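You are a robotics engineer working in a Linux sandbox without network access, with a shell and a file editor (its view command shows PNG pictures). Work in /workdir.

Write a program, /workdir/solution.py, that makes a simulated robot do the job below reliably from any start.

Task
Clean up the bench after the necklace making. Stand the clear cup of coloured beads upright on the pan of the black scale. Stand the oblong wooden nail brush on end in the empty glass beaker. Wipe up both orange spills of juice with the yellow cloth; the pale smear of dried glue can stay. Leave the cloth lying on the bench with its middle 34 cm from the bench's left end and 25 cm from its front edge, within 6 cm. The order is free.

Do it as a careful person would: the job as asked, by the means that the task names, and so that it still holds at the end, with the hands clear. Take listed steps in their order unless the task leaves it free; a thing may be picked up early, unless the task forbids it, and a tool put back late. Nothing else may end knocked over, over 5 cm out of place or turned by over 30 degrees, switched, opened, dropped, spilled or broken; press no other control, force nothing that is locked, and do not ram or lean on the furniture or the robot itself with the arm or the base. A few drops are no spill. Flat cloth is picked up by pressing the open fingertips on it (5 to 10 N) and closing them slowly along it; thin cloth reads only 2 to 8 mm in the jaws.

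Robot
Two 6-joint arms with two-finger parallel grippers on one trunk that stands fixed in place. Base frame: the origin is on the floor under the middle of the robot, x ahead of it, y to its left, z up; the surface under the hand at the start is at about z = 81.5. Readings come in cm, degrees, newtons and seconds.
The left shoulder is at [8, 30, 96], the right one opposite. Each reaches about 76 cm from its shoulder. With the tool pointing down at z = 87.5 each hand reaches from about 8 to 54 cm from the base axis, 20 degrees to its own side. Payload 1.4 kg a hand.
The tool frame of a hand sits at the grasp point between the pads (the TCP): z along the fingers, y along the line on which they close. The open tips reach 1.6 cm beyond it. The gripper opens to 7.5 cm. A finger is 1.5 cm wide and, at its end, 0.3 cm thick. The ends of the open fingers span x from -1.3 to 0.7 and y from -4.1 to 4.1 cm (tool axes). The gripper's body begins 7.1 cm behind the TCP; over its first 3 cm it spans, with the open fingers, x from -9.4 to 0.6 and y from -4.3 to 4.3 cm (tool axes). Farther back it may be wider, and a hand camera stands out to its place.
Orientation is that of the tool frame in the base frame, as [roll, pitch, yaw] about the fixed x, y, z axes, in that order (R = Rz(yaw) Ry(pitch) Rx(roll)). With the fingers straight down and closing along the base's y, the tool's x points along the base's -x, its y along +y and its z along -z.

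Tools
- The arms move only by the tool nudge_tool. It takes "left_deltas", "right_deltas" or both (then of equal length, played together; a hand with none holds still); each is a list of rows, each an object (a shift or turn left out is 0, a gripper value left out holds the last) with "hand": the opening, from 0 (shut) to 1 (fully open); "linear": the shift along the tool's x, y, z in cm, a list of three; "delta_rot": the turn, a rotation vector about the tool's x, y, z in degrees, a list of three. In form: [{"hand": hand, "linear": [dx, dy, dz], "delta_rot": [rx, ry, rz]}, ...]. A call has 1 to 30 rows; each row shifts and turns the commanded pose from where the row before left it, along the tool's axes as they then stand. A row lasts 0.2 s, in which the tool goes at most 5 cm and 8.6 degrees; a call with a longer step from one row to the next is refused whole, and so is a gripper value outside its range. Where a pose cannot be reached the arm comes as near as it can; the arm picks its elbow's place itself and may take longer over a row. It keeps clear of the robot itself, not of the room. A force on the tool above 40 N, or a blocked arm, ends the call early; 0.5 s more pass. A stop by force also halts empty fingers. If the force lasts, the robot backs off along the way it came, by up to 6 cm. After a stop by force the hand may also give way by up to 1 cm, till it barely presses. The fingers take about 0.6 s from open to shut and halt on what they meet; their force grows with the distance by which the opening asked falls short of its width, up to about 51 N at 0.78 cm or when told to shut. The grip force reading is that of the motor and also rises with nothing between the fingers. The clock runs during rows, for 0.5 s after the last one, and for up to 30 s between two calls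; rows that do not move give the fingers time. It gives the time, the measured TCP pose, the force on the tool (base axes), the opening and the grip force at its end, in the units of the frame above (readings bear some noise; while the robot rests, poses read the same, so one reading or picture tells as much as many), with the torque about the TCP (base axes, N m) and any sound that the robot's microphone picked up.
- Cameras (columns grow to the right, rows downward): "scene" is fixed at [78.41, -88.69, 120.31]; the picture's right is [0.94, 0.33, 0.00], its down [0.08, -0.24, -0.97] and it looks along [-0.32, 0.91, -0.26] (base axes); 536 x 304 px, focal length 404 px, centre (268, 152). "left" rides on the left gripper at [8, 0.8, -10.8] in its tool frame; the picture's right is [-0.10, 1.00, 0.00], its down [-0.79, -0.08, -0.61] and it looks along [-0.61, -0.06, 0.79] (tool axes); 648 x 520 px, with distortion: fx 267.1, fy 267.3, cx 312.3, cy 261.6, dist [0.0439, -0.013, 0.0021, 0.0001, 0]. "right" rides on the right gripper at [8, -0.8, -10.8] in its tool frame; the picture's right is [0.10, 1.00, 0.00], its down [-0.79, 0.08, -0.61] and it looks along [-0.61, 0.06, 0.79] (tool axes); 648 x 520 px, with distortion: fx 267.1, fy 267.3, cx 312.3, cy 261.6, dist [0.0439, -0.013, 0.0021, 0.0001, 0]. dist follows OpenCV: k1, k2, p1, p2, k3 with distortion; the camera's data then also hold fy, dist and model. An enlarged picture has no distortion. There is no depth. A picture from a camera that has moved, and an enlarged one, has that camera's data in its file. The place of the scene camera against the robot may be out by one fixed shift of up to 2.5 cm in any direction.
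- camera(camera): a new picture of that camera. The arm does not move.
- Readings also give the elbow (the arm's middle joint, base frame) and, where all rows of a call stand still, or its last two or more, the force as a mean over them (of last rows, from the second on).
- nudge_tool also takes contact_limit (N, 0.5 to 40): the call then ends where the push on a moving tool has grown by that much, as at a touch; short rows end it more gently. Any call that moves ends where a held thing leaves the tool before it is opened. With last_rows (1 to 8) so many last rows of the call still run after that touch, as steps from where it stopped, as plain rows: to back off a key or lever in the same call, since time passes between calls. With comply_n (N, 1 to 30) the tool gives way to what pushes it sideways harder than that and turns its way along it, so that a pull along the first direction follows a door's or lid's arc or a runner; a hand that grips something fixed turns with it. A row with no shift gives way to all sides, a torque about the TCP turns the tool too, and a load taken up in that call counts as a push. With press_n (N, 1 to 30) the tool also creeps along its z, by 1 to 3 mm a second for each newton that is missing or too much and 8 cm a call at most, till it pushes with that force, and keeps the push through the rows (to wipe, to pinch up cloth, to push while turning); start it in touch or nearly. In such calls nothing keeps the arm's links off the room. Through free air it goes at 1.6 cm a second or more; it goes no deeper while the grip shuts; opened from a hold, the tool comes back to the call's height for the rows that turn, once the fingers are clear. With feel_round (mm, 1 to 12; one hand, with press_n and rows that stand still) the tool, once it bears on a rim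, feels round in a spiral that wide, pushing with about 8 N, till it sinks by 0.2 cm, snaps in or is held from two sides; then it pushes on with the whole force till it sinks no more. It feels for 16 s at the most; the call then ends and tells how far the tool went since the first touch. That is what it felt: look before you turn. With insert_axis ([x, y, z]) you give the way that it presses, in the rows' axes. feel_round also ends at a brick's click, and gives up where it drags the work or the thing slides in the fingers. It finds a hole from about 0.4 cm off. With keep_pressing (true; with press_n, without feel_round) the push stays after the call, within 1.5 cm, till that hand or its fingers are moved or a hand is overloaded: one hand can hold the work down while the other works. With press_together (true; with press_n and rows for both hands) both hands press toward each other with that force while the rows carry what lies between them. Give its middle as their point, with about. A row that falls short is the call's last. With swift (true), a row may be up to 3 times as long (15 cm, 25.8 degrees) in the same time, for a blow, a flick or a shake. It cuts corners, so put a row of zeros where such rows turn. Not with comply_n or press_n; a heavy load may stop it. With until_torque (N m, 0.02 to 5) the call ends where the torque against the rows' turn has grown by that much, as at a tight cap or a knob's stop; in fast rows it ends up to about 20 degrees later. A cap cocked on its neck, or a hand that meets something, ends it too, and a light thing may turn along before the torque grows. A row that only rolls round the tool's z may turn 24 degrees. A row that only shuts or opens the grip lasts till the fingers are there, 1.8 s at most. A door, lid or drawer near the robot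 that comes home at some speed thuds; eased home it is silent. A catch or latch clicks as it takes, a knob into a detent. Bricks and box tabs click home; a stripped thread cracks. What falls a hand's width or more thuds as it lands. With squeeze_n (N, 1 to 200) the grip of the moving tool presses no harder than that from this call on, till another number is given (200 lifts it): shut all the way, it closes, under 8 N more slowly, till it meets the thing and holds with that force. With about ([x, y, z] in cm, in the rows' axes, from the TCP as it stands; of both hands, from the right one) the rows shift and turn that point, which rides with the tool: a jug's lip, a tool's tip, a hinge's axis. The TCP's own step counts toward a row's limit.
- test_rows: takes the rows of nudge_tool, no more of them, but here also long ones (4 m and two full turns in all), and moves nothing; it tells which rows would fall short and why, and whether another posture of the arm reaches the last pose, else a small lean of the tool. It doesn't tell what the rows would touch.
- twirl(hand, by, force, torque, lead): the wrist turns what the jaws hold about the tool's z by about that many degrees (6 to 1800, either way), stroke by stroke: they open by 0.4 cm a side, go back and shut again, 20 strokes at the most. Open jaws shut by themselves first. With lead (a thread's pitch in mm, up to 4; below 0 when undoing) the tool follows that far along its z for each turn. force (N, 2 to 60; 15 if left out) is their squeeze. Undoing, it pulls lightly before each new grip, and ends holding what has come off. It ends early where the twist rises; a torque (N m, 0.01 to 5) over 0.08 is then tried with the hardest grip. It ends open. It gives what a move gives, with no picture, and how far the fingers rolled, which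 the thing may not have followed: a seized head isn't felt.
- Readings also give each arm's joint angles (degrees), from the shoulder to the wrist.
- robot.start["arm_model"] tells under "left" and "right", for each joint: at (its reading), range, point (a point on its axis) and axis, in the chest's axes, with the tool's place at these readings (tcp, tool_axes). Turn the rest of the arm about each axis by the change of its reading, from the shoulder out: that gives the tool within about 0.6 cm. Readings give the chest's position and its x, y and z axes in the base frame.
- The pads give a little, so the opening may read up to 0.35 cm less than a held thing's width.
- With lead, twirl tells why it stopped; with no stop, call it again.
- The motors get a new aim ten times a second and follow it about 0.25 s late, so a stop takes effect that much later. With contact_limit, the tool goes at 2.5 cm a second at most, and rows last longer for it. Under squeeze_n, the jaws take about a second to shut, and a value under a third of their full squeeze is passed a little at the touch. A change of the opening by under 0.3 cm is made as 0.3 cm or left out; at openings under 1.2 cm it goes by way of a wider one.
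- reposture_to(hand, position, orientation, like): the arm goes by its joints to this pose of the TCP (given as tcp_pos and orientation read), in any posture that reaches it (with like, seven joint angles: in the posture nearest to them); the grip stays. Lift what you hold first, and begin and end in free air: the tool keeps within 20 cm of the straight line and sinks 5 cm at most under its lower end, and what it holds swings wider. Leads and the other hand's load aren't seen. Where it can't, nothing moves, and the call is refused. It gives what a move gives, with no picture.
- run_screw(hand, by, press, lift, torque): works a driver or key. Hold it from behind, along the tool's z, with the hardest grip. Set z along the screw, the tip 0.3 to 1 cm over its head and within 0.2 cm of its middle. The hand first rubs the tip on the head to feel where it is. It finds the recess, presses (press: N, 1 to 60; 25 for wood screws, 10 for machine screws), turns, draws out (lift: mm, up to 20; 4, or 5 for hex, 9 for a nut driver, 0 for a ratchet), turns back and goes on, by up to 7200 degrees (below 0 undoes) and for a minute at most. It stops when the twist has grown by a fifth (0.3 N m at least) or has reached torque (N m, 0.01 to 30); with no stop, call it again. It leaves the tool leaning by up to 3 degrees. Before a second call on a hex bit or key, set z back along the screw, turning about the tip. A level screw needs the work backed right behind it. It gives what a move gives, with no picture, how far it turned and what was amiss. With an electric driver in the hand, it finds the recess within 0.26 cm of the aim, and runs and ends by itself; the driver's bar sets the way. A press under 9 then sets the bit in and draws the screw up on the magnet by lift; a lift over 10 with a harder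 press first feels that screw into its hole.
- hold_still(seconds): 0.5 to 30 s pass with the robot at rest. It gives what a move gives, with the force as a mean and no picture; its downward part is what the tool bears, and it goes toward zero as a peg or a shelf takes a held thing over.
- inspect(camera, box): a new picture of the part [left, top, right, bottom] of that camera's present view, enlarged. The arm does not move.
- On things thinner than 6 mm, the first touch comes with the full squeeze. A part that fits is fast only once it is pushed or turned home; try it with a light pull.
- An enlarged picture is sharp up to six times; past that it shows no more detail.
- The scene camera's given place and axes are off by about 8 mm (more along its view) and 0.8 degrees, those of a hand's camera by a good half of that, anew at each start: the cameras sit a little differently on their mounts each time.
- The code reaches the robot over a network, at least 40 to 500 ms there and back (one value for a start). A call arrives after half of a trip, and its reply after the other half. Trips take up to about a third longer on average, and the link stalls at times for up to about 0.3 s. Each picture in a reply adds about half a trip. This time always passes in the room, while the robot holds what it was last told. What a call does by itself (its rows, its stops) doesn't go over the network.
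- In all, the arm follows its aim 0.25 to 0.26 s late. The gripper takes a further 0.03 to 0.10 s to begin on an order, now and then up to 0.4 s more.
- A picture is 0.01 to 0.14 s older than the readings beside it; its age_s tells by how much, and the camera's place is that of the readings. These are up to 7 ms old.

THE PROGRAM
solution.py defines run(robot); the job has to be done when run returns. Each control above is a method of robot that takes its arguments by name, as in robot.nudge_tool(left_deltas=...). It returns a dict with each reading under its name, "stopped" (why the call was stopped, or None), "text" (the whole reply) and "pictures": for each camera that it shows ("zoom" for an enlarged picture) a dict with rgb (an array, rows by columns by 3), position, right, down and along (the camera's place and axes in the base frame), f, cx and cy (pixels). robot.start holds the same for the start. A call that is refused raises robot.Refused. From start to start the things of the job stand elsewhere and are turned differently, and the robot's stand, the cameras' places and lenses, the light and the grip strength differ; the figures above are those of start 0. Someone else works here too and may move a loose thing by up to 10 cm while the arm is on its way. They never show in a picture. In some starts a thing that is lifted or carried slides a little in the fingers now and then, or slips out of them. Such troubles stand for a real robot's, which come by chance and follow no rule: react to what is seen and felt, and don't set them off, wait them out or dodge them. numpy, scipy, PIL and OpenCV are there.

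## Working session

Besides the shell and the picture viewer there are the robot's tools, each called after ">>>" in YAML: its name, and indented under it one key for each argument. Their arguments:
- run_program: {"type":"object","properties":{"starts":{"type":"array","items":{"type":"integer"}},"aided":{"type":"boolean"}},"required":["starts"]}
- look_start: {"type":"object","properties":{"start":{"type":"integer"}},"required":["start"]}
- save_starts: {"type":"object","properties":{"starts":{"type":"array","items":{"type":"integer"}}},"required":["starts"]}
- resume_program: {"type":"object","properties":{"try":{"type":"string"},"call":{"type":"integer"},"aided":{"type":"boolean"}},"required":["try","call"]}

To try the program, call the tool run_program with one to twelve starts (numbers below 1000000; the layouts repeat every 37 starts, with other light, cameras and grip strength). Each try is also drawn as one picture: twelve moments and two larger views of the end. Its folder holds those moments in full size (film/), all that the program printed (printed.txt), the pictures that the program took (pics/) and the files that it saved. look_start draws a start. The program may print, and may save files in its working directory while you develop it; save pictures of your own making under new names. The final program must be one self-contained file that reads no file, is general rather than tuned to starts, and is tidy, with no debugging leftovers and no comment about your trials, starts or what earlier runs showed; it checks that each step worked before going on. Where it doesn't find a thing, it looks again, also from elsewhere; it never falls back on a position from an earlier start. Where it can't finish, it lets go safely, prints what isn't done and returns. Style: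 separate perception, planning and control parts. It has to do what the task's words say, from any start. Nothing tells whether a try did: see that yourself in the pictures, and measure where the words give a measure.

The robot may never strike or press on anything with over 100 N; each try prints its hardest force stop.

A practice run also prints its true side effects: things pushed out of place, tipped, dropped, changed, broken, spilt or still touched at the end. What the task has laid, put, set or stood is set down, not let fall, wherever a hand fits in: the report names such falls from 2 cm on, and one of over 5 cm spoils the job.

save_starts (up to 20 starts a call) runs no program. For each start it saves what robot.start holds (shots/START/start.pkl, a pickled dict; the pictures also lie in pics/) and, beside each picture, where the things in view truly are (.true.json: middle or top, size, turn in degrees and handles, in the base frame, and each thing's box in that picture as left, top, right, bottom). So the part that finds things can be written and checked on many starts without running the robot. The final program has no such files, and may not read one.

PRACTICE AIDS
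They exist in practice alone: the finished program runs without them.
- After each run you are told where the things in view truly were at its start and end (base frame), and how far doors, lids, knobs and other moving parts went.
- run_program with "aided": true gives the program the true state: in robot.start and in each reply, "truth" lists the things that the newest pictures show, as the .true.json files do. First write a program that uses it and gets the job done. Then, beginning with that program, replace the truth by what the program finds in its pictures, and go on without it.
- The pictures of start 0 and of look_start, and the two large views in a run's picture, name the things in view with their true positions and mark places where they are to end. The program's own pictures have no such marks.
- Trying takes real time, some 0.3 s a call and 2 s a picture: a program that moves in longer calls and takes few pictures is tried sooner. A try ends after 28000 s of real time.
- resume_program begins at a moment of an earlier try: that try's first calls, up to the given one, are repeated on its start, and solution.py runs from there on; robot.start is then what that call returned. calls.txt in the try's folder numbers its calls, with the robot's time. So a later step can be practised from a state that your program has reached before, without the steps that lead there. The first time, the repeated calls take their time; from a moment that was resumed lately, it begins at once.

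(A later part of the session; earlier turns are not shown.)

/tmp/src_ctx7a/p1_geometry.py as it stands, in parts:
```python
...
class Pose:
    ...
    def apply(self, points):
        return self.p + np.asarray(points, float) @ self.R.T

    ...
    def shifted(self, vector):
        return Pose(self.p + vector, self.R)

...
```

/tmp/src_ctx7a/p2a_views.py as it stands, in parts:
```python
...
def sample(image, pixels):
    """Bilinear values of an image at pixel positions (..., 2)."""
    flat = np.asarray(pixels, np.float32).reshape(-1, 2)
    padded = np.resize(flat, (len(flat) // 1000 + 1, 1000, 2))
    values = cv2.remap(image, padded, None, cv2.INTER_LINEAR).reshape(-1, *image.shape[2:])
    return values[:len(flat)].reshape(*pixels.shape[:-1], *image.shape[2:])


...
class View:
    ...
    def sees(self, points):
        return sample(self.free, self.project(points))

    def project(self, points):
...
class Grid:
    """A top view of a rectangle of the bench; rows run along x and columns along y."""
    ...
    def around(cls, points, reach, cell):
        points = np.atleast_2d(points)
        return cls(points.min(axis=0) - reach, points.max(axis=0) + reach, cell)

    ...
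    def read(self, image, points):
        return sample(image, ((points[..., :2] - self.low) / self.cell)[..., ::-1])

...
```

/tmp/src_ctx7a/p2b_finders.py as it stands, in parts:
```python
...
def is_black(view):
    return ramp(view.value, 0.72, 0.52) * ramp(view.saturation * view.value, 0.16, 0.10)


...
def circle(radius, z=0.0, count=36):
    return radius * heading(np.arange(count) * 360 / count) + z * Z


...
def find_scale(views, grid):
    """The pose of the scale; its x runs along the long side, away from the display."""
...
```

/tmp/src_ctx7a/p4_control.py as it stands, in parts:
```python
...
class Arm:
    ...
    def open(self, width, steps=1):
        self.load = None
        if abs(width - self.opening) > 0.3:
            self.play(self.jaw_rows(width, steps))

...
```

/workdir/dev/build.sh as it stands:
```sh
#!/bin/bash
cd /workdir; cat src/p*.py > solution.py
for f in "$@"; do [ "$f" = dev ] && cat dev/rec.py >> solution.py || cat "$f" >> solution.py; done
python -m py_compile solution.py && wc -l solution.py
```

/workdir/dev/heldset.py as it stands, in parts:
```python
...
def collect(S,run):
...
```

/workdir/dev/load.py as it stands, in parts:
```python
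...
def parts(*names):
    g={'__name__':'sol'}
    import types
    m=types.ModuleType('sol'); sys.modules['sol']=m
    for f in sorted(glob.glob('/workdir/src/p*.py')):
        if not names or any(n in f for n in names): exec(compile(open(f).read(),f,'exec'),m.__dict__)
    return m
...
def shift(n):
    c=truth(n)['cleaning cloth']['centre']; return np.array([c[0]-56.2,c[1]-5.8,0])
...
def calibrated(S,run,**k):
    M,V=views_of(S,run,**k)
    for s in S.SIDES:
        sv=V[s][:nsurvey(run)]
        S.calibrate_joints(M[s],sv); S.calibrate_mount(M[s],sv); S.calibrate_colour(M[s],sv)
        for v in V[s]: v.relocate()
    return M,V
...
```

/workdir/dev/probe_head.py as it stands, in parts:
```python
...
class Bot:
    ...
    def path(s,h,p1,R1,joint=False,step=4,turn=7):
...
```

View /workdir/runs/025_start99/film.png

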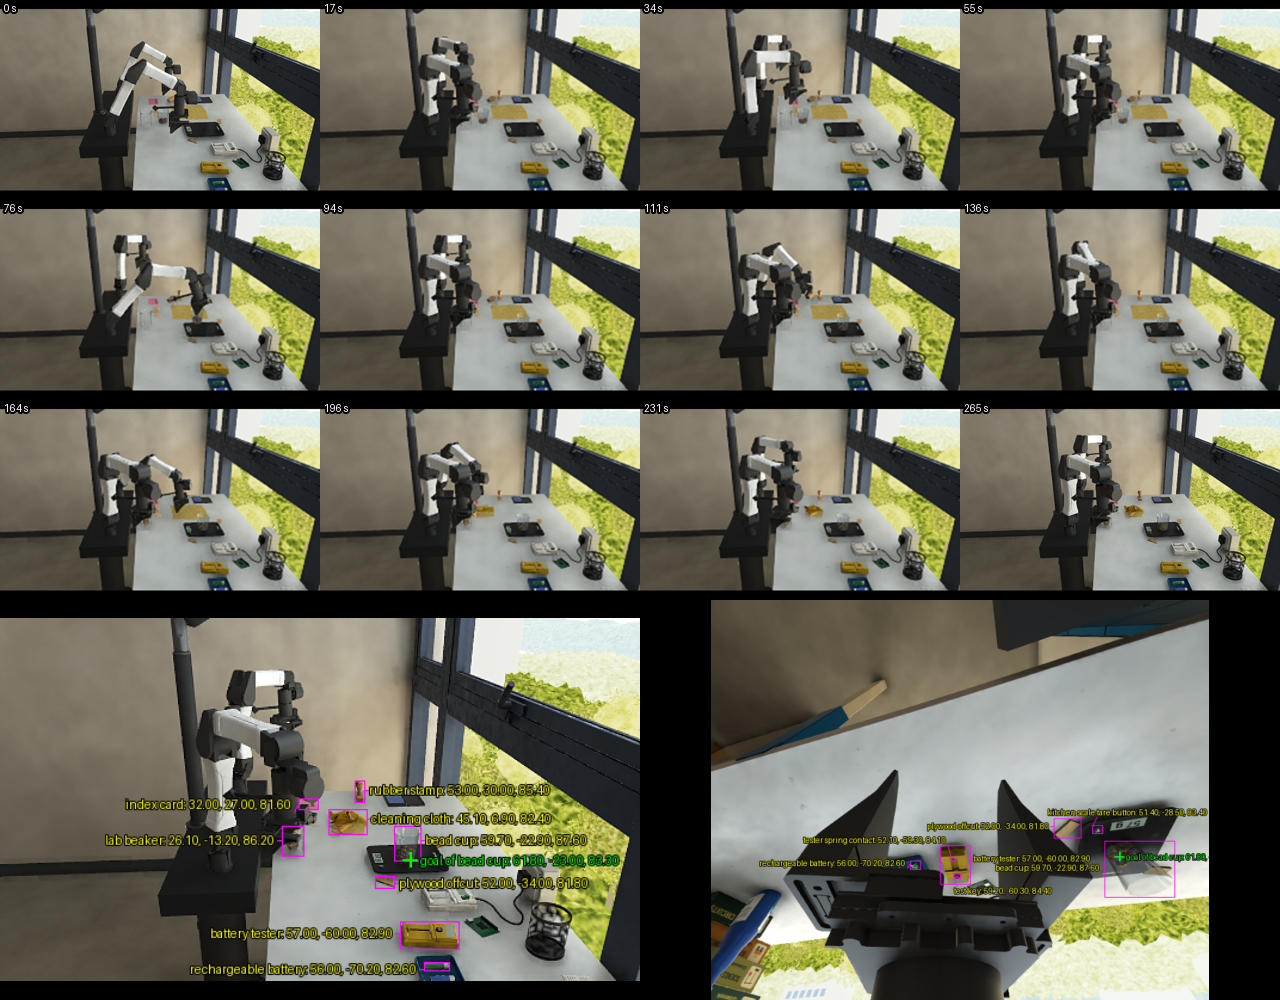

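```bash
cd /workdir && cat dev/pm.py | head -30; grep -n "not under" -B40 -A25 src/p5_job.py
```

```text
"""pm.py cols scale RUN:call ... -> view/a.png"""
import sys; sys.path.insert(0,'/workdir/dev')
from load import *
cols,sc=int(sys.argv[1]),float(sys.argv[2]); ims=[]; C={}
for a in sys.argv[3:]:
    run,cs=a.split(':')
    if run not in C: C[run]=load(run)
    for c in cs.split(','):
        for p in C[run][int(c)][2]['pictures'].values():
            im=cv2.resize(np.ascontiguousarray(p['rgb'][::-1,::-1,::-1]),None,fx=sc,fy=sc,interpolation=cv2.INTER_AREA)
            cv2.putText(im,f'{run[4:]}:{c}',(4,14),0,.5,(0,0,255),1); ims.append(im)
while len(ims)%cols: ims.append(np.zeros_like(ims[0]))
cv2.imwrite('/workdir/view/a.png',np.vstack([np.hstack(ims[i:i+cols]) for i in range(0,len(ims),cols)]))
212-        return arm
213-
214-    def hover(self, arm, place):
215-        """Carries the load to just above a pose."""
216-        goal = place.times(arm.load.held.inverse()).shifted(HOVER * Z)
217-        arm.carry(goal, self.scene.obstacles(arm.load.name))
218-        arm.settle(goal, within=0.3)
219-
220-    def set_down(self, arm):
221-        """Lowers the hovering load till it bears on what is under it, lets go and draws back."""
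222-        arm.glide(arm.tool.shifted(-(HOVER + 0.5) * Z), speed=CREEP)
223-        arm.open(arm.load.release, steps=4)
224-        arm.glide(standoff(arm.tool, APPROACH))
225-
226-    def put_back(self, arm):
227-        """Sets the load down where it was taken or, if no way leads there, right under the hand."""
228-        try:
229-            self.hover(arm, arm.load.home)
230-        except Trouble:
231-            if not arm.has_load():
232-                raise
233-            lowest = arm.tool.apply(arm.carried)[:, 2].min()
234-            arm.glide(arm.tool.shifted((BENCH_Z + HOVER - lowest) * Z))
235-        self.set_down(arm)
236-
237-    # ---- the cup
238-
239-    def cup_to_scale(self):
240-        scene = self.scene
241-        self.require("cup", "scale")
242-        plan = plan_cup(self.models, scene)
243-        arm = self.take("cup", plan, CUP_POINTS, 15, (0.15, 1.2))
244-        place = plan.place.times(plan.held)
245-        self.hover(arm, place)
246-        view = arm.look()
247-        foot = view.tool.times(plan.held).p
248-        seen = find_cup([view], Grid.around(foot, 8, 0.2), foot[2])
249-        if seen is None or level_distance(seen, foot) > 2.5:
250-            raise Trouble("the cup does not hang in the hand as it should")
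251-        if not scale_is_at(view, scene.scale):
252:            raise Trouble("the scale is not under the cup")
253-        self.set_down(arm)
254-        scene.cup = place.p
255-        self.spot("cup", arm.look())
256-        if not scene.cup_is_on_pan():
257-            raise Trouble("the cup is not on the pan")
258-
259-    # ---- the brush
260-
261-    def take_brush(self, plan):
262-        return self.take("brush", plan, BRUSH_POINTS, 50, (BRUSH_WIDTH - 1.2, BRUSH_WIDTH + 0.6))
263-
264-    def turn_brush(self):
265-        """Lays the brush down anew, so that it can be taken by one end."""
266-        plan = plan_brush_turn(self.models, self.scene)
267-        arm = self.take_brush(plan)
268-        place = plan.place.times(plan.held)
269-        self.hover(arm, place)
270-        self.set_down(arm)
271-        self.scene.brush = place
272-        self.spot("brush", arm.look())
273-
274-    def brush_to_beaker(self):
275-        scene = self.scene
276-        self.require("brush", "beaker")
277-        plan = plan_brush(self.models, scene)
--
335-            if arm.has_load():
336-                arm.glide(hover_over_beaker(place, held, BRUSH_LENGTH + 2))
337-            raise
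338-        arm.open(BRUSH_RELEASE)
339-        arm.draw_back(8, 5)
340-
341-    # ---- the cloth
342-
343-    def inspect_cloth(self):
344-        """Finds where the cloth lies and what is left of the juice."""
345-        scene = self.scene
346-        middle = self.place_of("cloth")
347-        views = [self.look_down_on(np.concatenate([scene.cloth[::40], middle + circle(15, count=24)]))]
348-        if scene.spills is not None:
349-            margin = np.concatenate([scene.spills[::20] + step for step in circle(4, count=4)])
350-            if views[0].sees(margin).min() < 0.5:
351-                views.append(self.look_down_on(margin))
352-        if not self.seek("cloth", views, Grid.around(middle, SEARCH_REACH + 14, CLOTH_CELL)):
353-            raise Trouble("the cloth is out of sight")
354-        if scene.spills is not None:
355-            view = views[-1]
356-            grid = Grid(scene.spills.min(axis=0) - 4, scene.spills.max(axis=0) + 4, JUICE_CELL)
357-            cloth = find_cloth([view], Grid.around(middle, SEARCH_REACH + 14, CLOTH_CELL))
358-            hide([view], scene.brush_parts() + scene.stamp_parts() + scene.cup_parts())
359-            scene.juice = find_juice(view, grid, scene.cloth if cloth is None else cloth, scene.spills,
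360-                                     scene.spills if scene.juice is None else scene.juice)
361-
362-    def drag_cloth(self, way):
363-        """Pinches the cloth at the first point of a way, takes it along the rest and lets go."""
364-        scene = self.scene
365-        side, (pinch, *poses) = plan_drag(self.models, scene, way)
366-        arm = self.use(side)
367-        arm.open(PINCH_OPENING)
368-        arm.travel(standoff(pinch, APPROACH), scene.obstacles())
369-        arm.settle(standoff(pinch, APPROACH / 2), within=0.6)
370-        view = arm.look()
371-        around = way[0] + circle(2.0, count=12)
372-        if sample(is_cloth(view), view.project(around))[view.sees(around) > 0.5].mean() < 0.7:
373-            arm.glide(standoff(pinch, APPROACH))
374-            self.inspect_cloth()
375:            raise Moved("the cloth is not under the fingers")
376-        arm.settle(pinch.shifted(0.8 * Z), within=0.4)
377-        arm.pinch()
378-        if arm.opening < 0.12:
379-            raise Trouble("the fingers did not catch the cloth")
380-        arm.load = Load("cloth", np.array([1.6 * Z]), upright([0, 0, 0]), pinch.shifted(Z),
381-                        arm.opening, PINCH_OPENING)
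382-        arm.settle(pinch.shifted(1.2 * Z), within=0.5)
383-        arm.glide(*poses, speed=WIPE)
384-        arm.open(PINCH_OPENING)
385-        arm.glide(standoff(poses[-1], APPROACH))
386-        scene.cloth = scene.cloth + (scene.cloth_goal() - self.place_of("cloth"))
387-        self.inspect_cloth()
388-
389-    def look_at_beaker(self):
390-        self.spot("beaker", self.look_down_on(self.scene.beaker + circle(6, count=12)))
391-
392-    def slide_beaker_aside(self):
393-        """Cradles the beaker's foot between the open fingers' edges and slides it off the juice."""
394-        self.look_at_beaker()
395-        side, start, end = plan_push(self.models, self.scene)
396-        arm = self.use(side)
397-        arm.open(PUSH_OPENING)
398-        arm.travel(standoff(start, APPROACH), self.scene.obstacles())
399-        arm.settle(standoff(start, APPROACH), within=0.4)
400-        arm.settle(start, within=0.4)
```

```bash
cd /workdir && grep -n "def scale_is_at" -A22 src/p2b_finders.py; grep -n "def find_scale" -A32 src/p2b_finders.py; sed -n 40,56p runs/025_start97/calls.txt | cut -c1-120; grep -n "not under" runs/023_start90/out.txt; cat dev/load.py
```

```text
233:def scale_is_at(view, scale):
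234-    """Whether each side of the scale that is in view has black within it and none beyond."""
235-    half, black = np.array([SCALE_LENGTH, SCALE_WIDTH, 0]) / 2, is_black(view)
236-    for outward in (X, Y, -X, -Y):
237-        side = half * (outward + np.outer(np.linspace(-0.8, 0.8, 17), np.cross(Z, outward)))
238-        pairs = scale.apply([side + step * outward + SCALE_HEIGHT * Z for step in (-2, 2)])
239-        within, beyond = sample(black, view.project(pairs))
240-        seen = view.sees(pairs).min(axis=0) > 0.5
241-        if seen.sum() > 5 and np.mean((within - beyond)[seen]) < 0.25:
242-            return False
243-    return True
244-
245-
246-def find_cup(views, grid, floor=BENCH_Z):
247-    """The middle of the cup's foot: where red, yellow and blue beads lie side by side."""
248-    level = floor + 0.7 * BEAD_LEVEL
249-    within = np.linalg.norm(grid.offsets(3), axis=-1) < 3
250-    colours = [top_view(views, is_bead(hue), grid, level)[0] for hue in (0, 48, 220)]
251-    score = np.cbrt(np.prod([local_mean(c, within).clip(0, 0.12) for c in colours], axis=0))
252-    (point, cell), = peaks(score, grid, level, 1, 0)
253-    if score[cell] < 0.055:
254-        return None
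255-    points = grid.points(level)
215:def find_scale(views, grid):
216-    """The pose of the scale; its x runs along the long side, away from the display."""
217-    black, _ = top_view(views, is_black, grid, BENCH_Z + SCALE_HEIGHT)
218-    (guess, score), = rectangles(black, grid, SCALE_LENGTH, SCALE_WIDTH, 1)
219-    if score < 0.5:
220-        return None
221-    body = rounded_block(SCALE_LENGTH, SCALE_WIDTH, 0, SCALE_HEIGHT, 1.5, 0.1)
222-    ends = [[(sign * x, y, 0) for x in (6.5, 7.5, 8.5, 9.5) for y in (-2, -1, 0, 1, 2)]
223-            for sign in (1, -1)]
224-    for view in clearest(views, on_bench(guess).p, 11):
225-        values, found, seen = fit_outline(view, lambda v: [on_bench(v).apply(body)], guess,
226-                                          np.array([1.0, 1.0, 6.0]), is_black, falling_edge)
227-        if found > 0.45 and seen > 0.5:
228-            ahead, behind = grid.read(black, on_bench(values).apply(ends)).mean(axis=1)
229-            return on_bench(values + [0, 0, 180 * (ahead < behind)])
230-    return None
231-
232-
233-def scale_is_at(view, scale):
234-    """Whether each side of the scale that is in view has black within it and none beyond."""
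235-    half, black = np.array([SCALE_LENGTH, SCALE_WIDTH, 0]) / 2, is_black(view)
236-    for outward in (X, Y, -X, -Y):
237-        side = half * (outward + np.outer(np.linspace(-0.8, 0.8, 17), np.cross(Z, outward)))
238-        pairs = scale.apply([side + step * outward + SCALE_HEIGHT * Z for step in (-2, 2)])
239-        within, beyond = sample(black, view.project(pairs))
240-        seen = view.sees(pairs).min(axis=0) > 0.5
241-        if seen.sum() > 5 and np.mean((within - beyond)[seen]) < 0.25:
242-            return False
243-    return True
244-
245-
246-def find_cup(views, grid, floor=BENCH_Z):
247-    """The middle of the cup's foot: where red, yellow and blue beads lie side by side."""
40 72.8 s nudge_tool
41 74.3 s nudge_tool
42 74.6 s camera
43 77.2 s nudge_tool
44 78.6 s nudge_tool
45 82.0 s nudge_tool
46 88.9 s nudge_tool
47 90.9 s nudge_tool
48 92.3 s nudge_tool
49 93.9 s nudge_tool
50 95.5 s nudge_tool
51 97.1 s nudge_tool
52 97.4 s camera
53 104.5 s nudge_tool
54 106.3 s nudge_tool
55 108.0 s nudge_tool
56 109.4 s nudge_tool
12:[49 88s] Looking again: the scale is not under the cup.
import pickle, cv2, numpy as np, sys, os, glob
sys.path.insert(0,'/workdir/dev')
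def load(run,limit=10**9,decode=True):
    out=[]
    with open(f'/workdir/runs/{run}/rec.pkl','rb') as f:
        while len(out)<limit:
            try: name,kw,r=pickle.load(f)
            except EOFError: break
            for p in r.get('pictures',{}).values() if decode else (): p['rgb']=cv2.imdecode(p['rgb'],1)
            out.append((name,kw,r))
    return out
def parts(*names):
    g={'__name__':'sol'}
    import types
    m=types.ModuleType('sol'); sys.modules['sol']=m
    for f in sorted(glob.glob('/workdir/src/p*.py')):
        if not names or any(n in f for n in names): exec(compile(open(f).read(),f,'exec'),m.__dict__)
    return m
import json
np.set_printoptions(suppress=True,precision=2,linewidth=200)
STARTS=[0,1,2,3,5,10,11,12,16,17,23,32]
def truth(n):
    d={}
    for f in glob.glob(f'/workdir/shots/{n%37}/pics/*.true.json'):
        d.update({t['name']:t for t in json.load(open(f))['things']})
    return d
def shift(n):
    c=truth(n)['cleaning cloth']['centre']; return np.array([c[0]-56.2,c[1]-5.8,0])
def views_of(S,run,start_pics=False,limit=10**9,keep=lambda i,n:True):
    L=load(run,limit,False); st=L[0][2]; M={s:S.ArmModel(s,st) for s in S.SIDES}; V={s:[] for s in S.SIDES}; last=st
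    for i,(n,k,r) in enumerate(L):
        if 'time' in r: last=r
        for c,p in r.get('pictures',{}).items():
            if c in M and (i or start_pics) and (i<40 or keep(i,len(L))):
                p['rgb']=cv2.imdecode(p['rgb'],1); v=S.View(p,M[c],np.delete(last[c+'_joint angles'],2),last[c+'_gripper_width']); v.call=i; v.side=c; v.state=last; V[c].append(v)
    return M,V
def calibrated(S,run,**k):
    M,V=views_of(S,run,**k)
    for s in S.SIDES:
        sv=V[s][:nsurvey(run)]
        S.calibrate_joints(M[s],sv); S.calibrate_mount(M[s],sv); S.calibrate_colour(M[s],sv)
        for v in V[s]: v.relocate()
    return M,V
def nsurvey(run): return 5 if run[:3]=='009' else 6 if int(run[:3])<16 else 8
```

```bash
cd /workdir && cat > dev/scalev.py <<'EOF'
"""scalev.py RUN:call ... : the check that the scale is under the cup, drawn"""
import sys,warnings,re; sys.path.insert(0,'/workdir/dev'); warnings.simplefilter('ignore')
from load import *
S=parts(); ims=[]
for a in sys.argv[1:]:
    run,c=a.split(':'); c=int(c); n=int(run.split('start')[1]); M=V=None
    M,V=calibrated(S,run,keep=lambda i,k:i==c,limit=c+1); sh=shift(n)
    v=[v for v in V['left']+V['right'] if v.call==c][0]
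    sv=[w for s in S.SIDES for w in V[s][:8]]
    scale=S.find_scale(sv,S.Grid.around(np.array([60,-23,81.5])+sh,30,0.5))
    im=np.ascontiguousarray(v.rgb[:,:,::-1]) if hasattr(v,'rgb') else None
    half,black=np.array([S.SCALE_LENGTH,S.SCALE_WIDTH,0])/2,S.is_black(v)
    for outward in (S.X,S.Y,-S.X,-S.Y):
        side=half*(outward+np.outer(np.linspace(-.8,.8,17),np.cross(S.Z,outward)))
        pairs=scale.apply([side+step*outward+S.SCALE_HEIGHT*S.Z for step in (-2,2)])
        px=v.project(pairs); w,b=S.sample(black,px); seen=v.sees(pairs).min(axis=0)>.5
        print(a,outward,seen.sum(),w[seen].round(1),b[seen].round(1))
        for k,col in ((0,(0,255,0)),(1,(0,0,255))):
            for p,s in zip(px[k],seen):
                if s: cv2.circle(im,(int(p[0]),int(p[1])),2,col,-1)
    ims.append(im[::-1,::-1])
cv2.imwrite('/workdir/view/a.png',np.hstack(ims))
EOF
grep -n "class View" -A50 src/p2a_views.py | head -80; python3 dev/scalev.py 025_start97:52 023_start90:49
```

```text
23:class View:
24-    """One picture of a hand camera. Its place follows the present calibration of its arm."""
25-
26-    def __init__(self, picture, model, joints, opening):
27-        self.model, self.joints, self.opening = model, joints, opening
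28-        self.rgb = picture["rgb"]
29-        self.hand = [*finger_corners(opening), GRIPPER_BODY]
30-        self.matrix = np.array([[picture["f"], 0, picture["cx"]],
31-                                [0, picture.get("fy", picture["f"]), picture["cy"]], [0, 0, 1]])
32-        self.distortion = np.array(picture.get("dist", np.zeros(5)), float)
33-        axes = Rotation.from_matrix(np.transpose([picture[k] for k in ("right", "down", "along")]))
34-        self.mount = model.read_pose(joints).inverse().times(
35-            Pose(np.array(picture["position"]), axes.as_matrix()))
36-        self.relocate()
37-        self.lines = self.straight_edges()
38-
39-    def relocate(self):
40-        self.tool = self.model.true_pose(self.joints)
41-        self.camera = self.tool.times(self.mount.shifted(self.model.camera_shift))
42-        self.free = 1 - self.silhouette([self.tool.apply(part) for part in self.hand], 5)
43-        self.balanced = (self.rgb / self.model.grey).astype(np.float32)
44-        self.hue, self.saturation, self.value = cv2.split(
45-            cv2.cvtColor(cv2.GaussianBlur(self.balanced, (0, 0), 0.7), cv2.COLOR_RGB2HSV))
46-
47-    def sees(self, points):
48-        return sample(self.free, self.project(points))
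49-
50-    def project(self, points):
51-        local = self.camera.local(points)
52-        depth = np.maximum(local[..., 2], 1e-3)
53-        x, y = np.clip(local[..., 0] / depth, -9, 9), np.clip(local[..., 1] / depth, -9, 9)
54-        r2 = np.minimum(x * x + y * y, 3.5)
55-        k1, k2, p1, p2, k3 = self.distortion
56-        gain = 1 + r2 * (k1 + r2 * (k2 + r2 * k3))
57-        return np.stack([x * gain + 2 * p1 * x * y + p2 * (r2 + 2 * x * x),
58-                         y * gain + 2 * p2 * x * y + p1 * (r2 + 2 * y * y)],
59-                        axis=-1) * np.diag(self.matrix)[:2] + self.matrix[:2, 2]
60-
61-    def rays(self, pixels):
62-        """Unit lines of sight in the camera's axes."""
63-        flat = cv2.undistortPoints(np.reshape(pixels, (-1, 1, 2)).astype(float),
64-                                   self.matrix, self.distortion)
65-        return unit(np.insert(flat, 2, 1, axis=-1)).reshape(*np.shape(pixels)[:-1], 3)
66-
67-    def onto(self, pixels, z):
68-        """Where the lines of sight meet the height z; NaN where they do not."""
69-        rays = self.rays(pixels) @ self.camera.R.T
70-        fall = np.where(rays[..., 2:] < -0.05, rays[..., 2:], np.nan)
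71-        return self.camera.p + rays * (z - self.camera.p[2]) / fall
72-
73-    def silhouette(self, parts, margin):
025_start97:52 [1. 0. 0.] 17 [0.  0.2 0.  0.  1.  1.  0.  0.  0.  1.  1.  1.  1.  1.  1.  1.  1. ] [0.7 0.6 1.  1.  1.  1.  1.  1.  1.  0.4 0.4 0.5 0.5 0.5 0.5 0.4 0.5]
025_start97:52 [0. 1. 0.] 0 [] []
025_start97:52 [-1. -0. -0.] 0 [] []
025_start97:52 [-0. -1. -0.] 17 [1.  1.  1.  1.  1.  1.  1.  1.  1.  1.  1.  1.  1.  0.3 0.  1.  0. ] [0.1 0.1 0.1 0.  0.  0.  0.  0.  0.  0.  0.  0.  0.  0.  0.  0.8 1. ]
023_start90:49 [1. 0. 0.] 11 [0.5 0.5 0.8 0.9 1.  1.  1.  1.  1.  1.  1. ] [0. 0. 0. 0. 0. 0. 0. 0. 0. 0. 0.]
023_start90:49 [0. 1. 0.] 15 [1. 1. 1. 1. 1. 1. 1. 1. 1. 1. 1. 1. 1. 1. 1.] [0. 0. 0. 0. 0. 0. 0. 0. 0. 0. 0. 0. 0. 0. 0.]
023_start90:49 [-1. -0. -0.] 1 [1.] [0.4]
023_start90:49 [-0. -1. -0.] 12 [1. 1. 1. 1. 1. 1. 1. 1. 1. 1. 1. 1.] [0. 0. 0. 0. 0. 0. 0. 0. 0. 0. 0. 0.]
```

View /workdir/view/a.png

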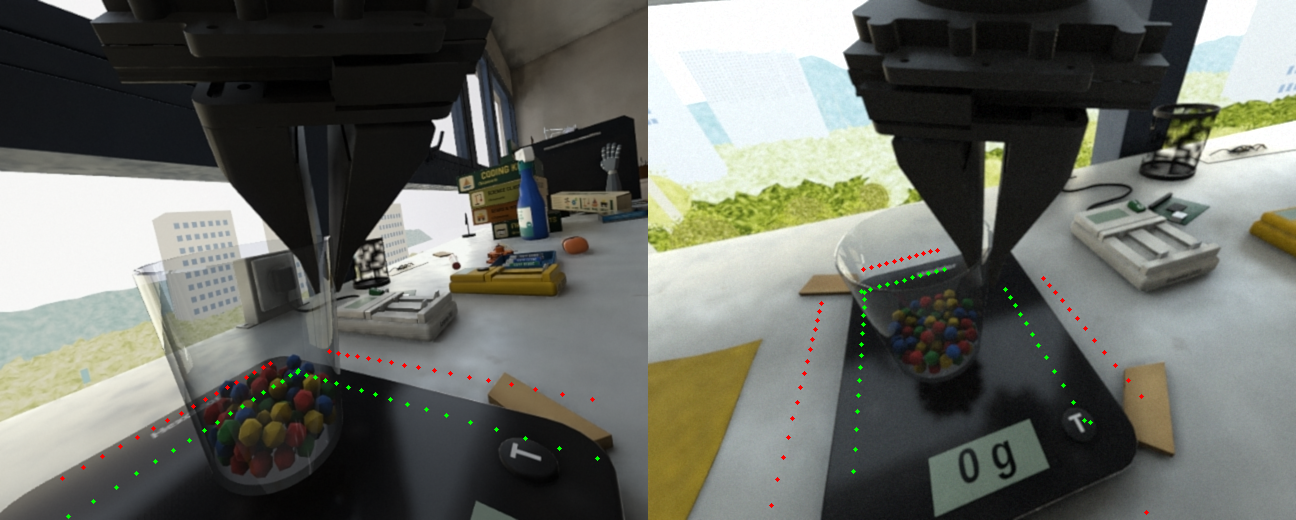

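```bash
cd /workdir && cat > dev/scaletest.py <<'EOF'
import sys,warnings,re,gc; sys.path.insert(0,'/workdir/dev'); warnings.simplefilter('ignore')
from load import *
S=parts()
for d in sys.argv[1:]:
    run=os.path.basename(d); n=int(run.split('start')[1]); M=V=None; gc.collect()
    g=[int(m.group(1)) for m in re.finditer(r'\[(\d+) \d+s\] cup grip',open(d+'/out.txt').read())][0]
    c=[int(l.split()[0]) for l in open(d+'/calls.txt') if 'camera' in l and int(l.split()[0])>g][0]
    M,V=calibrated(S,run,keep=lambda i,k:i==c,limit=c+1); sh=shift(n)
    v=[v for v in V['left']+V['right'] if v.call==c][0]
    sv=[w for s in S.SIDES for w in V[s][:8]]
    scale=S.find_scale(sv,S.Grid.around(np.array([60,-23,81.5])+sh,30,0.5))
    half,black=np.array([S.SCALE_LENGTH,S.SCALE_WIDTH,0])/2,S.is_black(v); out=[]
    def worst(sc,st):
        r=[1]
        for outward in (S.X,S.Y,-S.X,-S.Y):
            side=half*(outward+np.outer(np.linspace(-.8,.8,17),np.cross(S.Z,outward)))
            pairs=sc.apply([side+step*outward+S.SCALE_HEIGHT*S.Z for step in (-st,st)])
            w,b=S.sample(black,v.project(pairs)); seen=v.sees(pairs).min(axis=0)>.5
            if seen.sum()>5: r.append((w-b)[seen].mean())
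        return min(r)
    for st in (2,3,3.5):
        out.append(f'{st}: {worst(scale,st):.2f} moved6 '+' '.join(f'{worst(scale.shifted(6*np.array(u)),st):.1f}' for u in ((1,0,0),(-1,0,0),(0,1,0),(0,-1,0))))
    print(run,c,' | '.join(out),flush=True)
EOF
python3 dev/scaletest.py runs/025_start* runs/023_start9[0-5]
```

```text
025_start100 48 2: 0.92 moved6 0.1 -0.1 -0.1 -0.3 | 3: 0.92 moved6 0.1 -0.3 -0.4 -0.2 | 3.5: 0.89 moved6 0.1 -0.3 -0.2 -0.4
025_start102 47 2: 0.88 moved6 0.0 0.0 -0.2 -0.5 | 3: 0.89 moved6 0.1 -0.2 -0.6 -0.2 | 3.5: 0.78 moved6 0.1 -0.1 -0.5 -0.1
025_start103 48 2: 0.67 moved6 0.2 -0.1 -0.3 -0.6 | 3: 0.55 moved6 0.2 -0.0 -0.3 -0.4 | 3.5: 0.49 moved6 0.2 -0.1 -0.3 -0.2
025_start104 48 2: 0.73 moved6 0.1 -0.0 -0.2 -0.5 | 3: 0.75 moved6 0.2 -0.3 -0.3 -0.2 | 3.5: 0.74 moved6 0.2 -0.1 -0.2 -0.1
025_start105 50 2: 0.62 moved6 0.0 0.1 -0.3 -0.3 | 3: 0.74 moved6 0.0 -0.0 -0.3 -0.3 | 3.5: 0.59 moved6 0.0 0.1 -0.3 -0.5
025_start107 49 2: 0.74 moved6 0.0 -0.1 -0.3 -0.7 | 3: 0.77 moved6 0.0 -0.0 -0.2 -0.4 | 3.5: 0.85 moved6 0.0 0.1 -0.2 -0.2
025_start96 49 2: 0.51 moved6 0.2 0.1 -0.2 -0.6 | 3: 0.47 moved6 0.2 0.1 -0.4 -0.2 | 3.5: 0.34 moved6 0.2 0.3 -0.2 -0.4
025_start97 52 2: -0.10 moved6 0.0 -0.1 -0.1 -0.3 | 3: 0.41 moved6 0.3 0.3 -0.2 -0.1 | 3.5: 0.75 moved6 0.4 0.4 0.0 -0.1
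025_start98 48 2: 0.75 moved6 0.0 -0.0 -0.2 -0.5 | 3: 0.72 moved6 0.0 -0.1 -0.3 -0.2 | 3.5: 0.60 moved6 0.0 -0.1 -0.2 -0.1
025_start99 50 2: 0.79 moved6 0.0 -0.1 -0.4 -0.6 | 3: 0.73 moved6 0.1 0.0 -0.2 -0.5 | 3.5: 0.76 moved6 0.0 -0.1 -0.1 -0.2
023_start90 49 2: 0.88 moved6 0.0 -0.1 -0.2 -0.3 | 3: 1.00 moved6 0.0 -0.2 -0.3 -0.3 | 3.5: 1.00 moved6 0.0 -0.2 -0.1 -0.2
023_start91 49 2: 0.63 moved6 0.1 -0.0 -0.4 -0.3 | 3: 0.55 moved6 0.1 0.3 -0.2 -0.4 | 3.5: 0.59 moved6 0.1 0.2 -0.2 -0.4
023_start92 47 2: 0.80 moved6 0.1 -0.3 -0.2 -0.3 | 3: 0.70 moved6 0.1 -0.0 -0.1 -0.2 | 3.5: 0.81 moved6 0.1 -0.2 -0.2 -0.2
023_start93 50 2: 0.85 moved6 0.1 -0.0 -0.2 -0.5 | 3: 0.71 moved6 0.2 -0.2 -0.2 -0.2 | 3.5: 0.70 moved6 0.2 -0.1 -0.2 -0.2
023_start94 47 2: 0.79 moved6 0.1 0.2 -0.2 -0.3 | 3: 0.78 moved6 0.1 -0.1 -0.2 -0.2 | 3.5: 0.68 moved6 0.1 -0.1 -0.2 -0.3
023_start95 50 2: 0.80 moved6 0.1 -0.0 -0.2 -0.5 | 3: 0.89 moved6 0.1 -0.4 -0.2 -0.3 | 3.5: 0.86 moved6 0.0 -0.3 -0.3 -0.2
```

```bash
cd /workdir && sed -i 's/for step in (-2, 2)\])/for step in (-3, 3)])/' src/p2b_finders.py && grep -n "for step in (-3, 3)" src/p2b_finders.py && sed -n 1,213p src/p5_job.py
```

```text
238:        pairs = scale.apply([side + step * outward + SCALE_HEIGHT * Z for step in (-3, 3)])


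# ======================================================================================
# The job
# ======================================================================================

PARKED = np.array([-50, 5, 89, 84, 90, -30.0])
SURVEY = np.array([PARKED, [-15, 0, 94, 84, 90, 0], [20, 0, 94, 84, 90, 0], [50, 5, 89, 84, 90, 20],
                   [45, 22, 66, 76, 90, 0], [10, 20, 70, 80, 90, 0], [-12, 25, 65, 80, 90, 0],
                   [-28, 20, 70, 80, 90, 30]])
SURVEY_SWINGS = (0, 12, -12)   # each new survey looks from other places than the last
ATTEMPTS = 8
SEARCH_REACH = 16.0
HOVER = 1.5                    # a thing is held this high before it is set down


class Moved(Trouble):
    """A thing was found in a new place, so the step needs a new plan."""


class Job:
    def __init__(self, robot):
        link = Link(robot)
        self.arms = {side: Arm(link, side) for side in SIDES}
        self.models = [arm.model for arm in self.arms.values()]
        self.eyes = {}
        self.tries = Counter()
        self.scene = Scene()

    def unfinished(self):
        """What is still to do, in order, each with the step that does it."""
        scene = self.scene
        steps = [("the cup is not on the scale", scene.cup_is_on_pan(), self.cup_to_scale),
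                 ("the brush is not in the beaker", scene.brush_in_beaker, self.brush_to_beaker),
                 ("the juice is not wiped up", scene.juice_is_gone(), self.wipe),
                 ("the cloth is not in its place", scene.cloth_is_in_place(), self.lay_cloth)]
        return {name: step for name, done, step in steps if not done}

    def next_step(self):
        return next((step for step in self.unfinished().values() if self.tries[step] < ATTEMPTS), None)

    def attempt(self, step):
        """Runs a step. Returns whether the scene is still known well enough to go on."""
        self.tries[step] += 1
        try:
            step()
        except Moved as news:
            print(f"Planning anew: {news}.")
        except (Trouble, ValueError) as trouble:
            print(f"Looking again: {trouble}.")
            return False
        return True

    def work(self):
        """Does what is unfinished, with a new survey after each failure and one at the end."""
        while any(self.attempt(self.survey) for _ in SURVEY_SWINGS) and self.next_step():
            while self.next_step() and self.attempt(self.next_step()):
                pass

    # ---- moving about

    def use(self, side):
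        """The arm of this side, with the other one out of its way."""
        self.arms[SIDES[side == SIDES[0]]].travel(PARKED, self.scene.obstacles())
        return self.arms[side]

    def withdraw(self):
        """Puts back what a hand still holds, lifts both hands clear and swings them aside."""
        for arm in self.arms.values():
            if arm.has_load():
                self.put_back(arm)
            elif arm.opening < 3:
                arm.open(3)
            if clearance(arm.model, arm.joints[None], arm.opening, [ANYTHING_ON_BENCH]).min() < 2:
                arm.rise(9)
            arm.travel(PARKED, [ANYTHING_ON_BENCH, *self.scene.obstacles()])
            arm.open(FULL_OPENING)

    # ---- looking

    def tour(self, arm):
        """Pictures of the bench from high above. The first ones also calibrate the arm."""
        views, swing = [], SURVEY_SWINGS[(self.tries[self.survey] - 1) % len(SURVEY_SWINGS)]
        for posture in SURVEY + swing * np.eye(6)[0]:
            arm.travel(posture, [ANYTHING_ON_BENCH])
            views.append(arm.look())
        arm.travel(PARKED, [ANYTHING_ON_BENCH])
        if arm.side not in self.eyes:
            for calibrate in (calibrate_joints, calibrate_mount, calibrate_colour):
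                calibrate(arm.model, views)
            self.eyes[arm.side] = views[0]
        return views

    def survey(self):
        self.withdraw()
        self.perceive([view for arm in self.arms.values() for view in self.tour(arm)])

    def perceive(self, views):
        """Finds everything on the bench. What is not seen keeps its last known place."""
        scene = self.scene
        if scene.corner is None:
            scene.corner = find_bench(views, Grid((8, -70), (85, 85), 0.4))
        if scene.corner is None:
            raise Trouble("the bench's edges were not seen")
        front, left, _ = scene.corner
        grid = Grid((front - 1, -62), (82, left + 1), CLOTH_CELL)
        scene.bare = cKDTree(grid.points(0)[top_view(views, is_bench, grid, BENCH_Z)[0] > 0.6][:, :2])
        for name in ("scale", "cup", "cloth"):
            self.seek(name, views, grid)
        nearby = [] if scene.beaker is None else [Grid.around(scene.beaker, SEARCH_REACH, 0.3)]
        for area in [*nearby, grid]:
            if self.seek("beaker", views, area):
                break
        self.perceive_wood(views, grid)
        if scene.spills is None:
            scene.spills = find_spills(views, Grid((front, -62), (58, left), CLOTH_CELL))
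        if scene.card is None:
            scene.card = find_card(views, grid)

    def perceive_wood(self, views, grid):
        """Finds the brush and the stamp. Both are wooden, so each is hidden once it is known."""
        scene = self.scene
        if scene.brush is not None and scene.beaker is not None:
            grid = Grid.around(np.array([scene.brush.p, scene.beaker]), SEARCH_REACH + 4, 0.3)
        scene.brush_in_beaker = scene.beaker is not None and shows_wood_in(views, scene.beaker)
        scene.stamp = scene.stamp and find_stamp(views, Grid.around(scene.stamp.p, 4, 0.3))
        hide(views, scene.stamp_parts())
        finder = find_lying_brush if scene.stamp is None else find_brush
        scene.brush = None if scene.brush_in_beaker else finder(views, grid)
        hide(views, scene.brush_parts())
        front, left, _ = scene.corner
        scene.stamp = scene.stamp or find_stamp(views, Grid((front, -32), (70, left), 0.3))
        hide(views, scene.stamp_parts())

    def find_brush_again(self, views, grid):
        hide(views, self.scene.stamp_parts())
        return (find_standing_brush if stands(self.scene.brush) else find_lying_brush)(views, grid)

    def find_standing_cup(self, views, grid):
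        """The cup's foot, on the scale or on the bench."""
        scale = self.scene.scale
        if scale is not None:
            cup = find_cup(views, grid, BENCH_Z + SCALE_HEIGHT)
            if cup is not None and (2 * np.abs(scale.local(cup)[:2]) < [SCALE_LENGTH, SCALE_WIDTH]).all():
                return cup
        return find_cup(views, grid)

    def seek(self, name, views, grid):
        """Whether the pictures show a thing; if so, the scene takes its new place."""
        finders = {"scale": find_scale, "cup": self.find_standing_cup, "brush": self.find_brush_again,
                   "cloth": find_cloth, "beaker": partial(find_beaker, cup=self.scene.cup)}
        found = finders[name](views, grid)
        if found is not None:
            setattr(self.scene, name, found)
        return found is not None

    def require(self, *names):
        for name in names:
            if getattr(self.scene, name) is None:
                raise Trouble(f"no {name} found")

    def place_of(self, name):
        self.require(name)
        thing = getattr(self.scene, name)
        return thing.p if isinstance(thing, Pose) else np.reshape(thing, (-1, 3)).mean(axis=0)

    def spot(self, name, view):
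        """Finds a thing round its last known place in one picture. Returns how far it has moved."""
        before = self.place_of(name)
        if not self.seek(name, [view], Grid.around(before, SEARCH_REACH, 0.2)):
            raise Trouble(f"the {name} is out of sight")
        return level_distance(self.place_of(name), before)

    def look_down_on(self, points):
        side, pose = plan_look(self.eyes.values(), points, self.scene.obstacles())
        arm = self.use(side)
        arm.open(FULL_OPENING)
        arm.travel(pose, self.scene.obstacles())
        return arm.look()

    # ---- taking and setting down

    def close_in(self, arm, name, plan):
        """Brings the open hand to a grasp, looking at the thing on the way and following it."""
        grasp = plan.pick
        arm.open(plan.opening)
        arm.travel(standoff(grasp, plan.approach), self.scene.obstacles())
        for back in (plan.approach, APPROACH / 2):
            arm.settle(standoff(grasp, back), within=0.4)
            moved = self.spot(name, arm.look())
            axes = grasp.times(plan.held).R
            if name == "brush":
                ends = grasp_frame(self.scene.brush, [0, 1]).R
                axes = ends[np.argmax(ends[:, :, 1] @ axes[:, 1])]
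            seen = Pose(self.place_of(name), axes).times(plan.held.inverse())
            if moved > 2.0 or np.linalg.norm(grasp.turn_to(seen)) > 12:
                arm.glide(standoff(grasp, plan.approach))
                raise Moved(f"the {name} has moved")
            grasp = seen
        arm.settle(grasp)
        return grasp

    def take(self, name, plan, points, force, widths):
        """Grips a thing and checks by the opening that it is between the fingers."""
        arm = self.use(plan.side)
        home = self.close_in(arm, name, plan).times(plan.held)
        arm.grip(force)
        if not widths[0] < arm.opening < widths[1]:
            arm.open(plan.opening)
            raise Trouble(f"the fingers did not shut on the {name}")
        arm.load = Load(name, points, plan.held, home, arm.opening, min(plan.opening, arm.opening + 2))
        return arm
```

```bash
cd /workdir && sed -n 274,340p src/p5_job.py; echo ......; sed -n 400,560p src/p5_job.py
```

```text
    def brush_to_beaker(self):
        scene = self.scene
        self.require("brush", "beaker")
        plan = plan_brush(self.models, scene)
        if plan is None:
            self.turn_brush()
            plan = plan_brush(self.models, scene)
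        if plan is None:
            raise Moved("the brush still lies awkwardly")
        arm = self.take_brush(plan)
        wood = arm.load.home.local(scene.brush.apply(BRUSH_WOOD))
        arm.glide(arm.tool.shifted(4 * Z))
        self.check_brush(arm, wood)
        self.lower_into_beaker(arm, self.bring_over_beaker(arm, wood))
        scene.brush = None
        scene.brush_in_beaker = shows_wood_in([arm.look()], scene.beaker)
        if not scene.brush_in_beaker:
            raise Trouble("the brush does not show in the beaker")

    def check_brush(self, arm, wood):
        """Measures how the brush sits in the hand now. Returns the picture, with the brush blanked."""
        view = arm.look()
        seen = find_held_brush(view, arm.load.held, wood)
        if seen is None:
            raise Trouble("the brush does not sit in the hand as it should")
        arm.load.held = seen
        hide([view], [view.tool.times(seen).apply(BRUSH_BODY)])
        return view

    def bring_over_beaker(self, arm, wood):
        """Carries the brush till it hangs over the beaker's middle. Returns the pose to lower it to."""
        scene, load = self.scene, arm.load
        for _ in range(ATTEMPTS):
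            yaw, lean, score = plan_insertion(arm.model, scene, load.held)
            if score < -0.4:
                raise Trouble("the beaker is out of this hand's reach")
            surroundings = Prism(upright(scene.beaker), scene.beaker[2], BEAKER_RADIUS + 10)
            arm.travel(peek_at_beaker(arm.model, scene.beaker, yaw, lean, load.held),
                       scene.obstacles("brush") + [surroundings], CARRY)
            held = load.held
            moved = self.spot("beaker", self.check_brush(arm, wood))
            if moved > 1.5 or np.linalg.norm(held.turn_to(load.held)) > 8:
                continue
            held = load.held
            place = hanging_in_beaker(scene.beaker, yaw, lean, held)
            arm.glide(hover_over_beaker(place, held, BRUSH_LENGTH + 1.5), speed=CARRY)
            arm.settle(hover_over_beaker(place, held))
            view = self.check_brush(arm, wood)
            lower_ends = [pose.apply(-BRUSH_LENGTH / 2 * X) for pose in (held, load.held)]
            if beaker_is_at(view, scene.beaker) and np.linalg.norm(np.subtract(*lower_ends)) < 0.7:
                load.held = held
                return place
        raise Trouble("the brush does not come to rest over the beaker")

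    def lower_into_beaker(self, arm, place):
        held = arm.load.held
        try:
            for height in (BRUSH_LENGTH - 3.5, 1.5):
                arm.settle(hover_over_beaker(place, held, height), within=0.3)
            arm.glide(place, speed=CREEP)
        except Trouble:
            if arm.has_load():
                arm.glide(hover_over_beaker(place, held, BRUSH_LENGTH + 2))
            raise
        arm.open(BRUSH_RELEASE)
        arm.draw_back(8, 5)

......
        arm.settle(start, within=0.4)
        arm.glide(end, speed=CREEP)
        clear = end.shifted(2 * unit(start.p - end.p))
        arm.glide(clear, standoff(clear, APPROACH))
        self.scene.beaker = self.scene.beaker + end.p - start.p - 1.5 * unit(end.p - start.p)
        self.look_at_beaker()
        if self.scene.beaker_is_on_juice():
            raise Moved("the beaker is still on the juice")

    def wipe(self):
        self.require("spills")
        if self.scene.juice is None:
            self.inspect_cloth()
        if not self.scene.juice_is_gone():
            if self.scene.beaker_is_on_juice():
                self.slide_beaker_aside()
            self.drag_cloth(wiping_way(self.scene))

    def lay_cloth(self):
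        self.require("cloth")
        self.drag_cloth(laying_way(self.scene))


def run(robot):
    job = Job(robot)
    job.work()
    for name in job.unfinished():
        print(f"Not done: {name}.")
```

```bash
cd /workdir && grep -n "def juice_is_gone" -A8 src/*.py; grep -n "JUICE_\|SPECK" src/*.py; grep -n "def find_juice" -A40 src/p2b_finders.py
```

```text
src/p3_planning.py:105:    def juice_is_gone(self):
src/p3_planning.py-106-        return self.juice is not None and len(self.juice) * JUICE_CELL ** 2 < LAST_DROPS
src/p3_planning.py-107-
src/p3_planning.py-108-    def beaker_is_on_juice(self):
src/p3_planning.py-109-        return (self.beaker is not None
src/p3_planning.py-110-                and level_distance(self.juice, self.beaker).min() < BEAKER_RADIUS + 1.8)
src/p3_planning.py-111-
src/p3_planning.py-112-    def cloth_is_in_place(self):
src/p3_planning.py-113-        return (self.cloth is not None
src/p3_planning.py:34:CLOTH_CELL, JUICE_CELL = 0.3, 0.15   # the spacing of the points that stand for them
src/p3_planning.py:106:        return self.juice is not None and len(self.juice) * JUICE_CELL ** 2 < LAST_DROPS
src/p5_job.py:356:            grid = Grid(scene.spills.min(axis=0) - 4, scene.spills.max(axis=0) + 4, JUICE_CELL)
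456:def find_juice(view, grid, cloth, spills, earlier):
457-    """The points that show juice, and those of `earlier` that the cloth or anything else hides.
458-
459-    Specks that the cloth has smeared about are as pale as the glue, but much smaller.
460-    """
461-    points = grid.points(BENCH_Z)
462-    plain, weight = top_view([view], is_juice, grid, BENCH_Z)
463-    tint, _ = top_view([view], warmth, grid, BENCH_Z)
464-    bare = (weight > 0.05) & (cKDTree(cloth).query(points, distance_upper_bound=1.2)[0] > 1.2)
465-    tint -= np.median(tint[bare])
466-    _, labels, stats, _ = cv2.connectedComponentsWithStats((tint > 0.045).astype(np.uint8))
467-    specks = (tint > 0.08) & (stats[labels, cv2.CC_STAT_AREA] * grid.cell ** 2 < 6)
468-    near = cKDTree(spills).query(points)[0] < 4
469-    hidden = grid.read(bare.astype(np.float32), earlier) < 0.5
470-    return np.concatenate([points[bare & near & (specks | (plain > 0.4))], earlier[hidden]])
```

```bash
cd /workdir && grep -n "LAST_DROPS" src/*.py; for r in 022 023; do python3 dev/sum.py $r | grep -o "start[0-9]*\|J [0-9.]*" | tr '\n' ' ' | sed 's/start/\nstart/g'; done
```

```text
src/p3_planning.py:35:LAST_DROPS = 0.3                     # square cm of juice that count as wiped
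src/p3_planning.py:106:        return self.juice is not None and len(self.juice) * JUICE_CELL ** 2 < LAST_DROPS

start78 J 41.96 J 0.25 
start80 J 43.29 J 0.2 
start82 J 43.54 J 0.0 
start81 J 43.94 J 0.16 
start79 J 43.16 J 0.0 
start77 J 42.61 J 0.92 J 0.0 
start83 J 43.94 J 1.73 J 0.0 
start76 J 42.61 J 0.54 J 0.0 
start87 J 44.05 J 0.0 
start86 J 42.84 J 0.07 J 0.07 
start91 J 44.14 J 2.88 J 0.0 
start93 J 42.39 J 1.6 J 0.0 
start92 J 43.67 J 2.11 J 0.0 
start90 J 44.03 J 0.32 J 0.0 
start95 J 41.89 J 5.22 J 0.0 
start94 J 42.59 J 0.56 J 2.27 J 0.0 
start85 J 43.29 J 2.5 J 0.0 J 0.0 
start88 J 42.48 J 2.68 J 0.65 J 0.0 
```

```bash
cd /workdir && dev/build.sh dev && df -h /workdir | tail -1
```

```text
2104 solution.py
/dev/vda        252G  5.6G   76G   7% /
```

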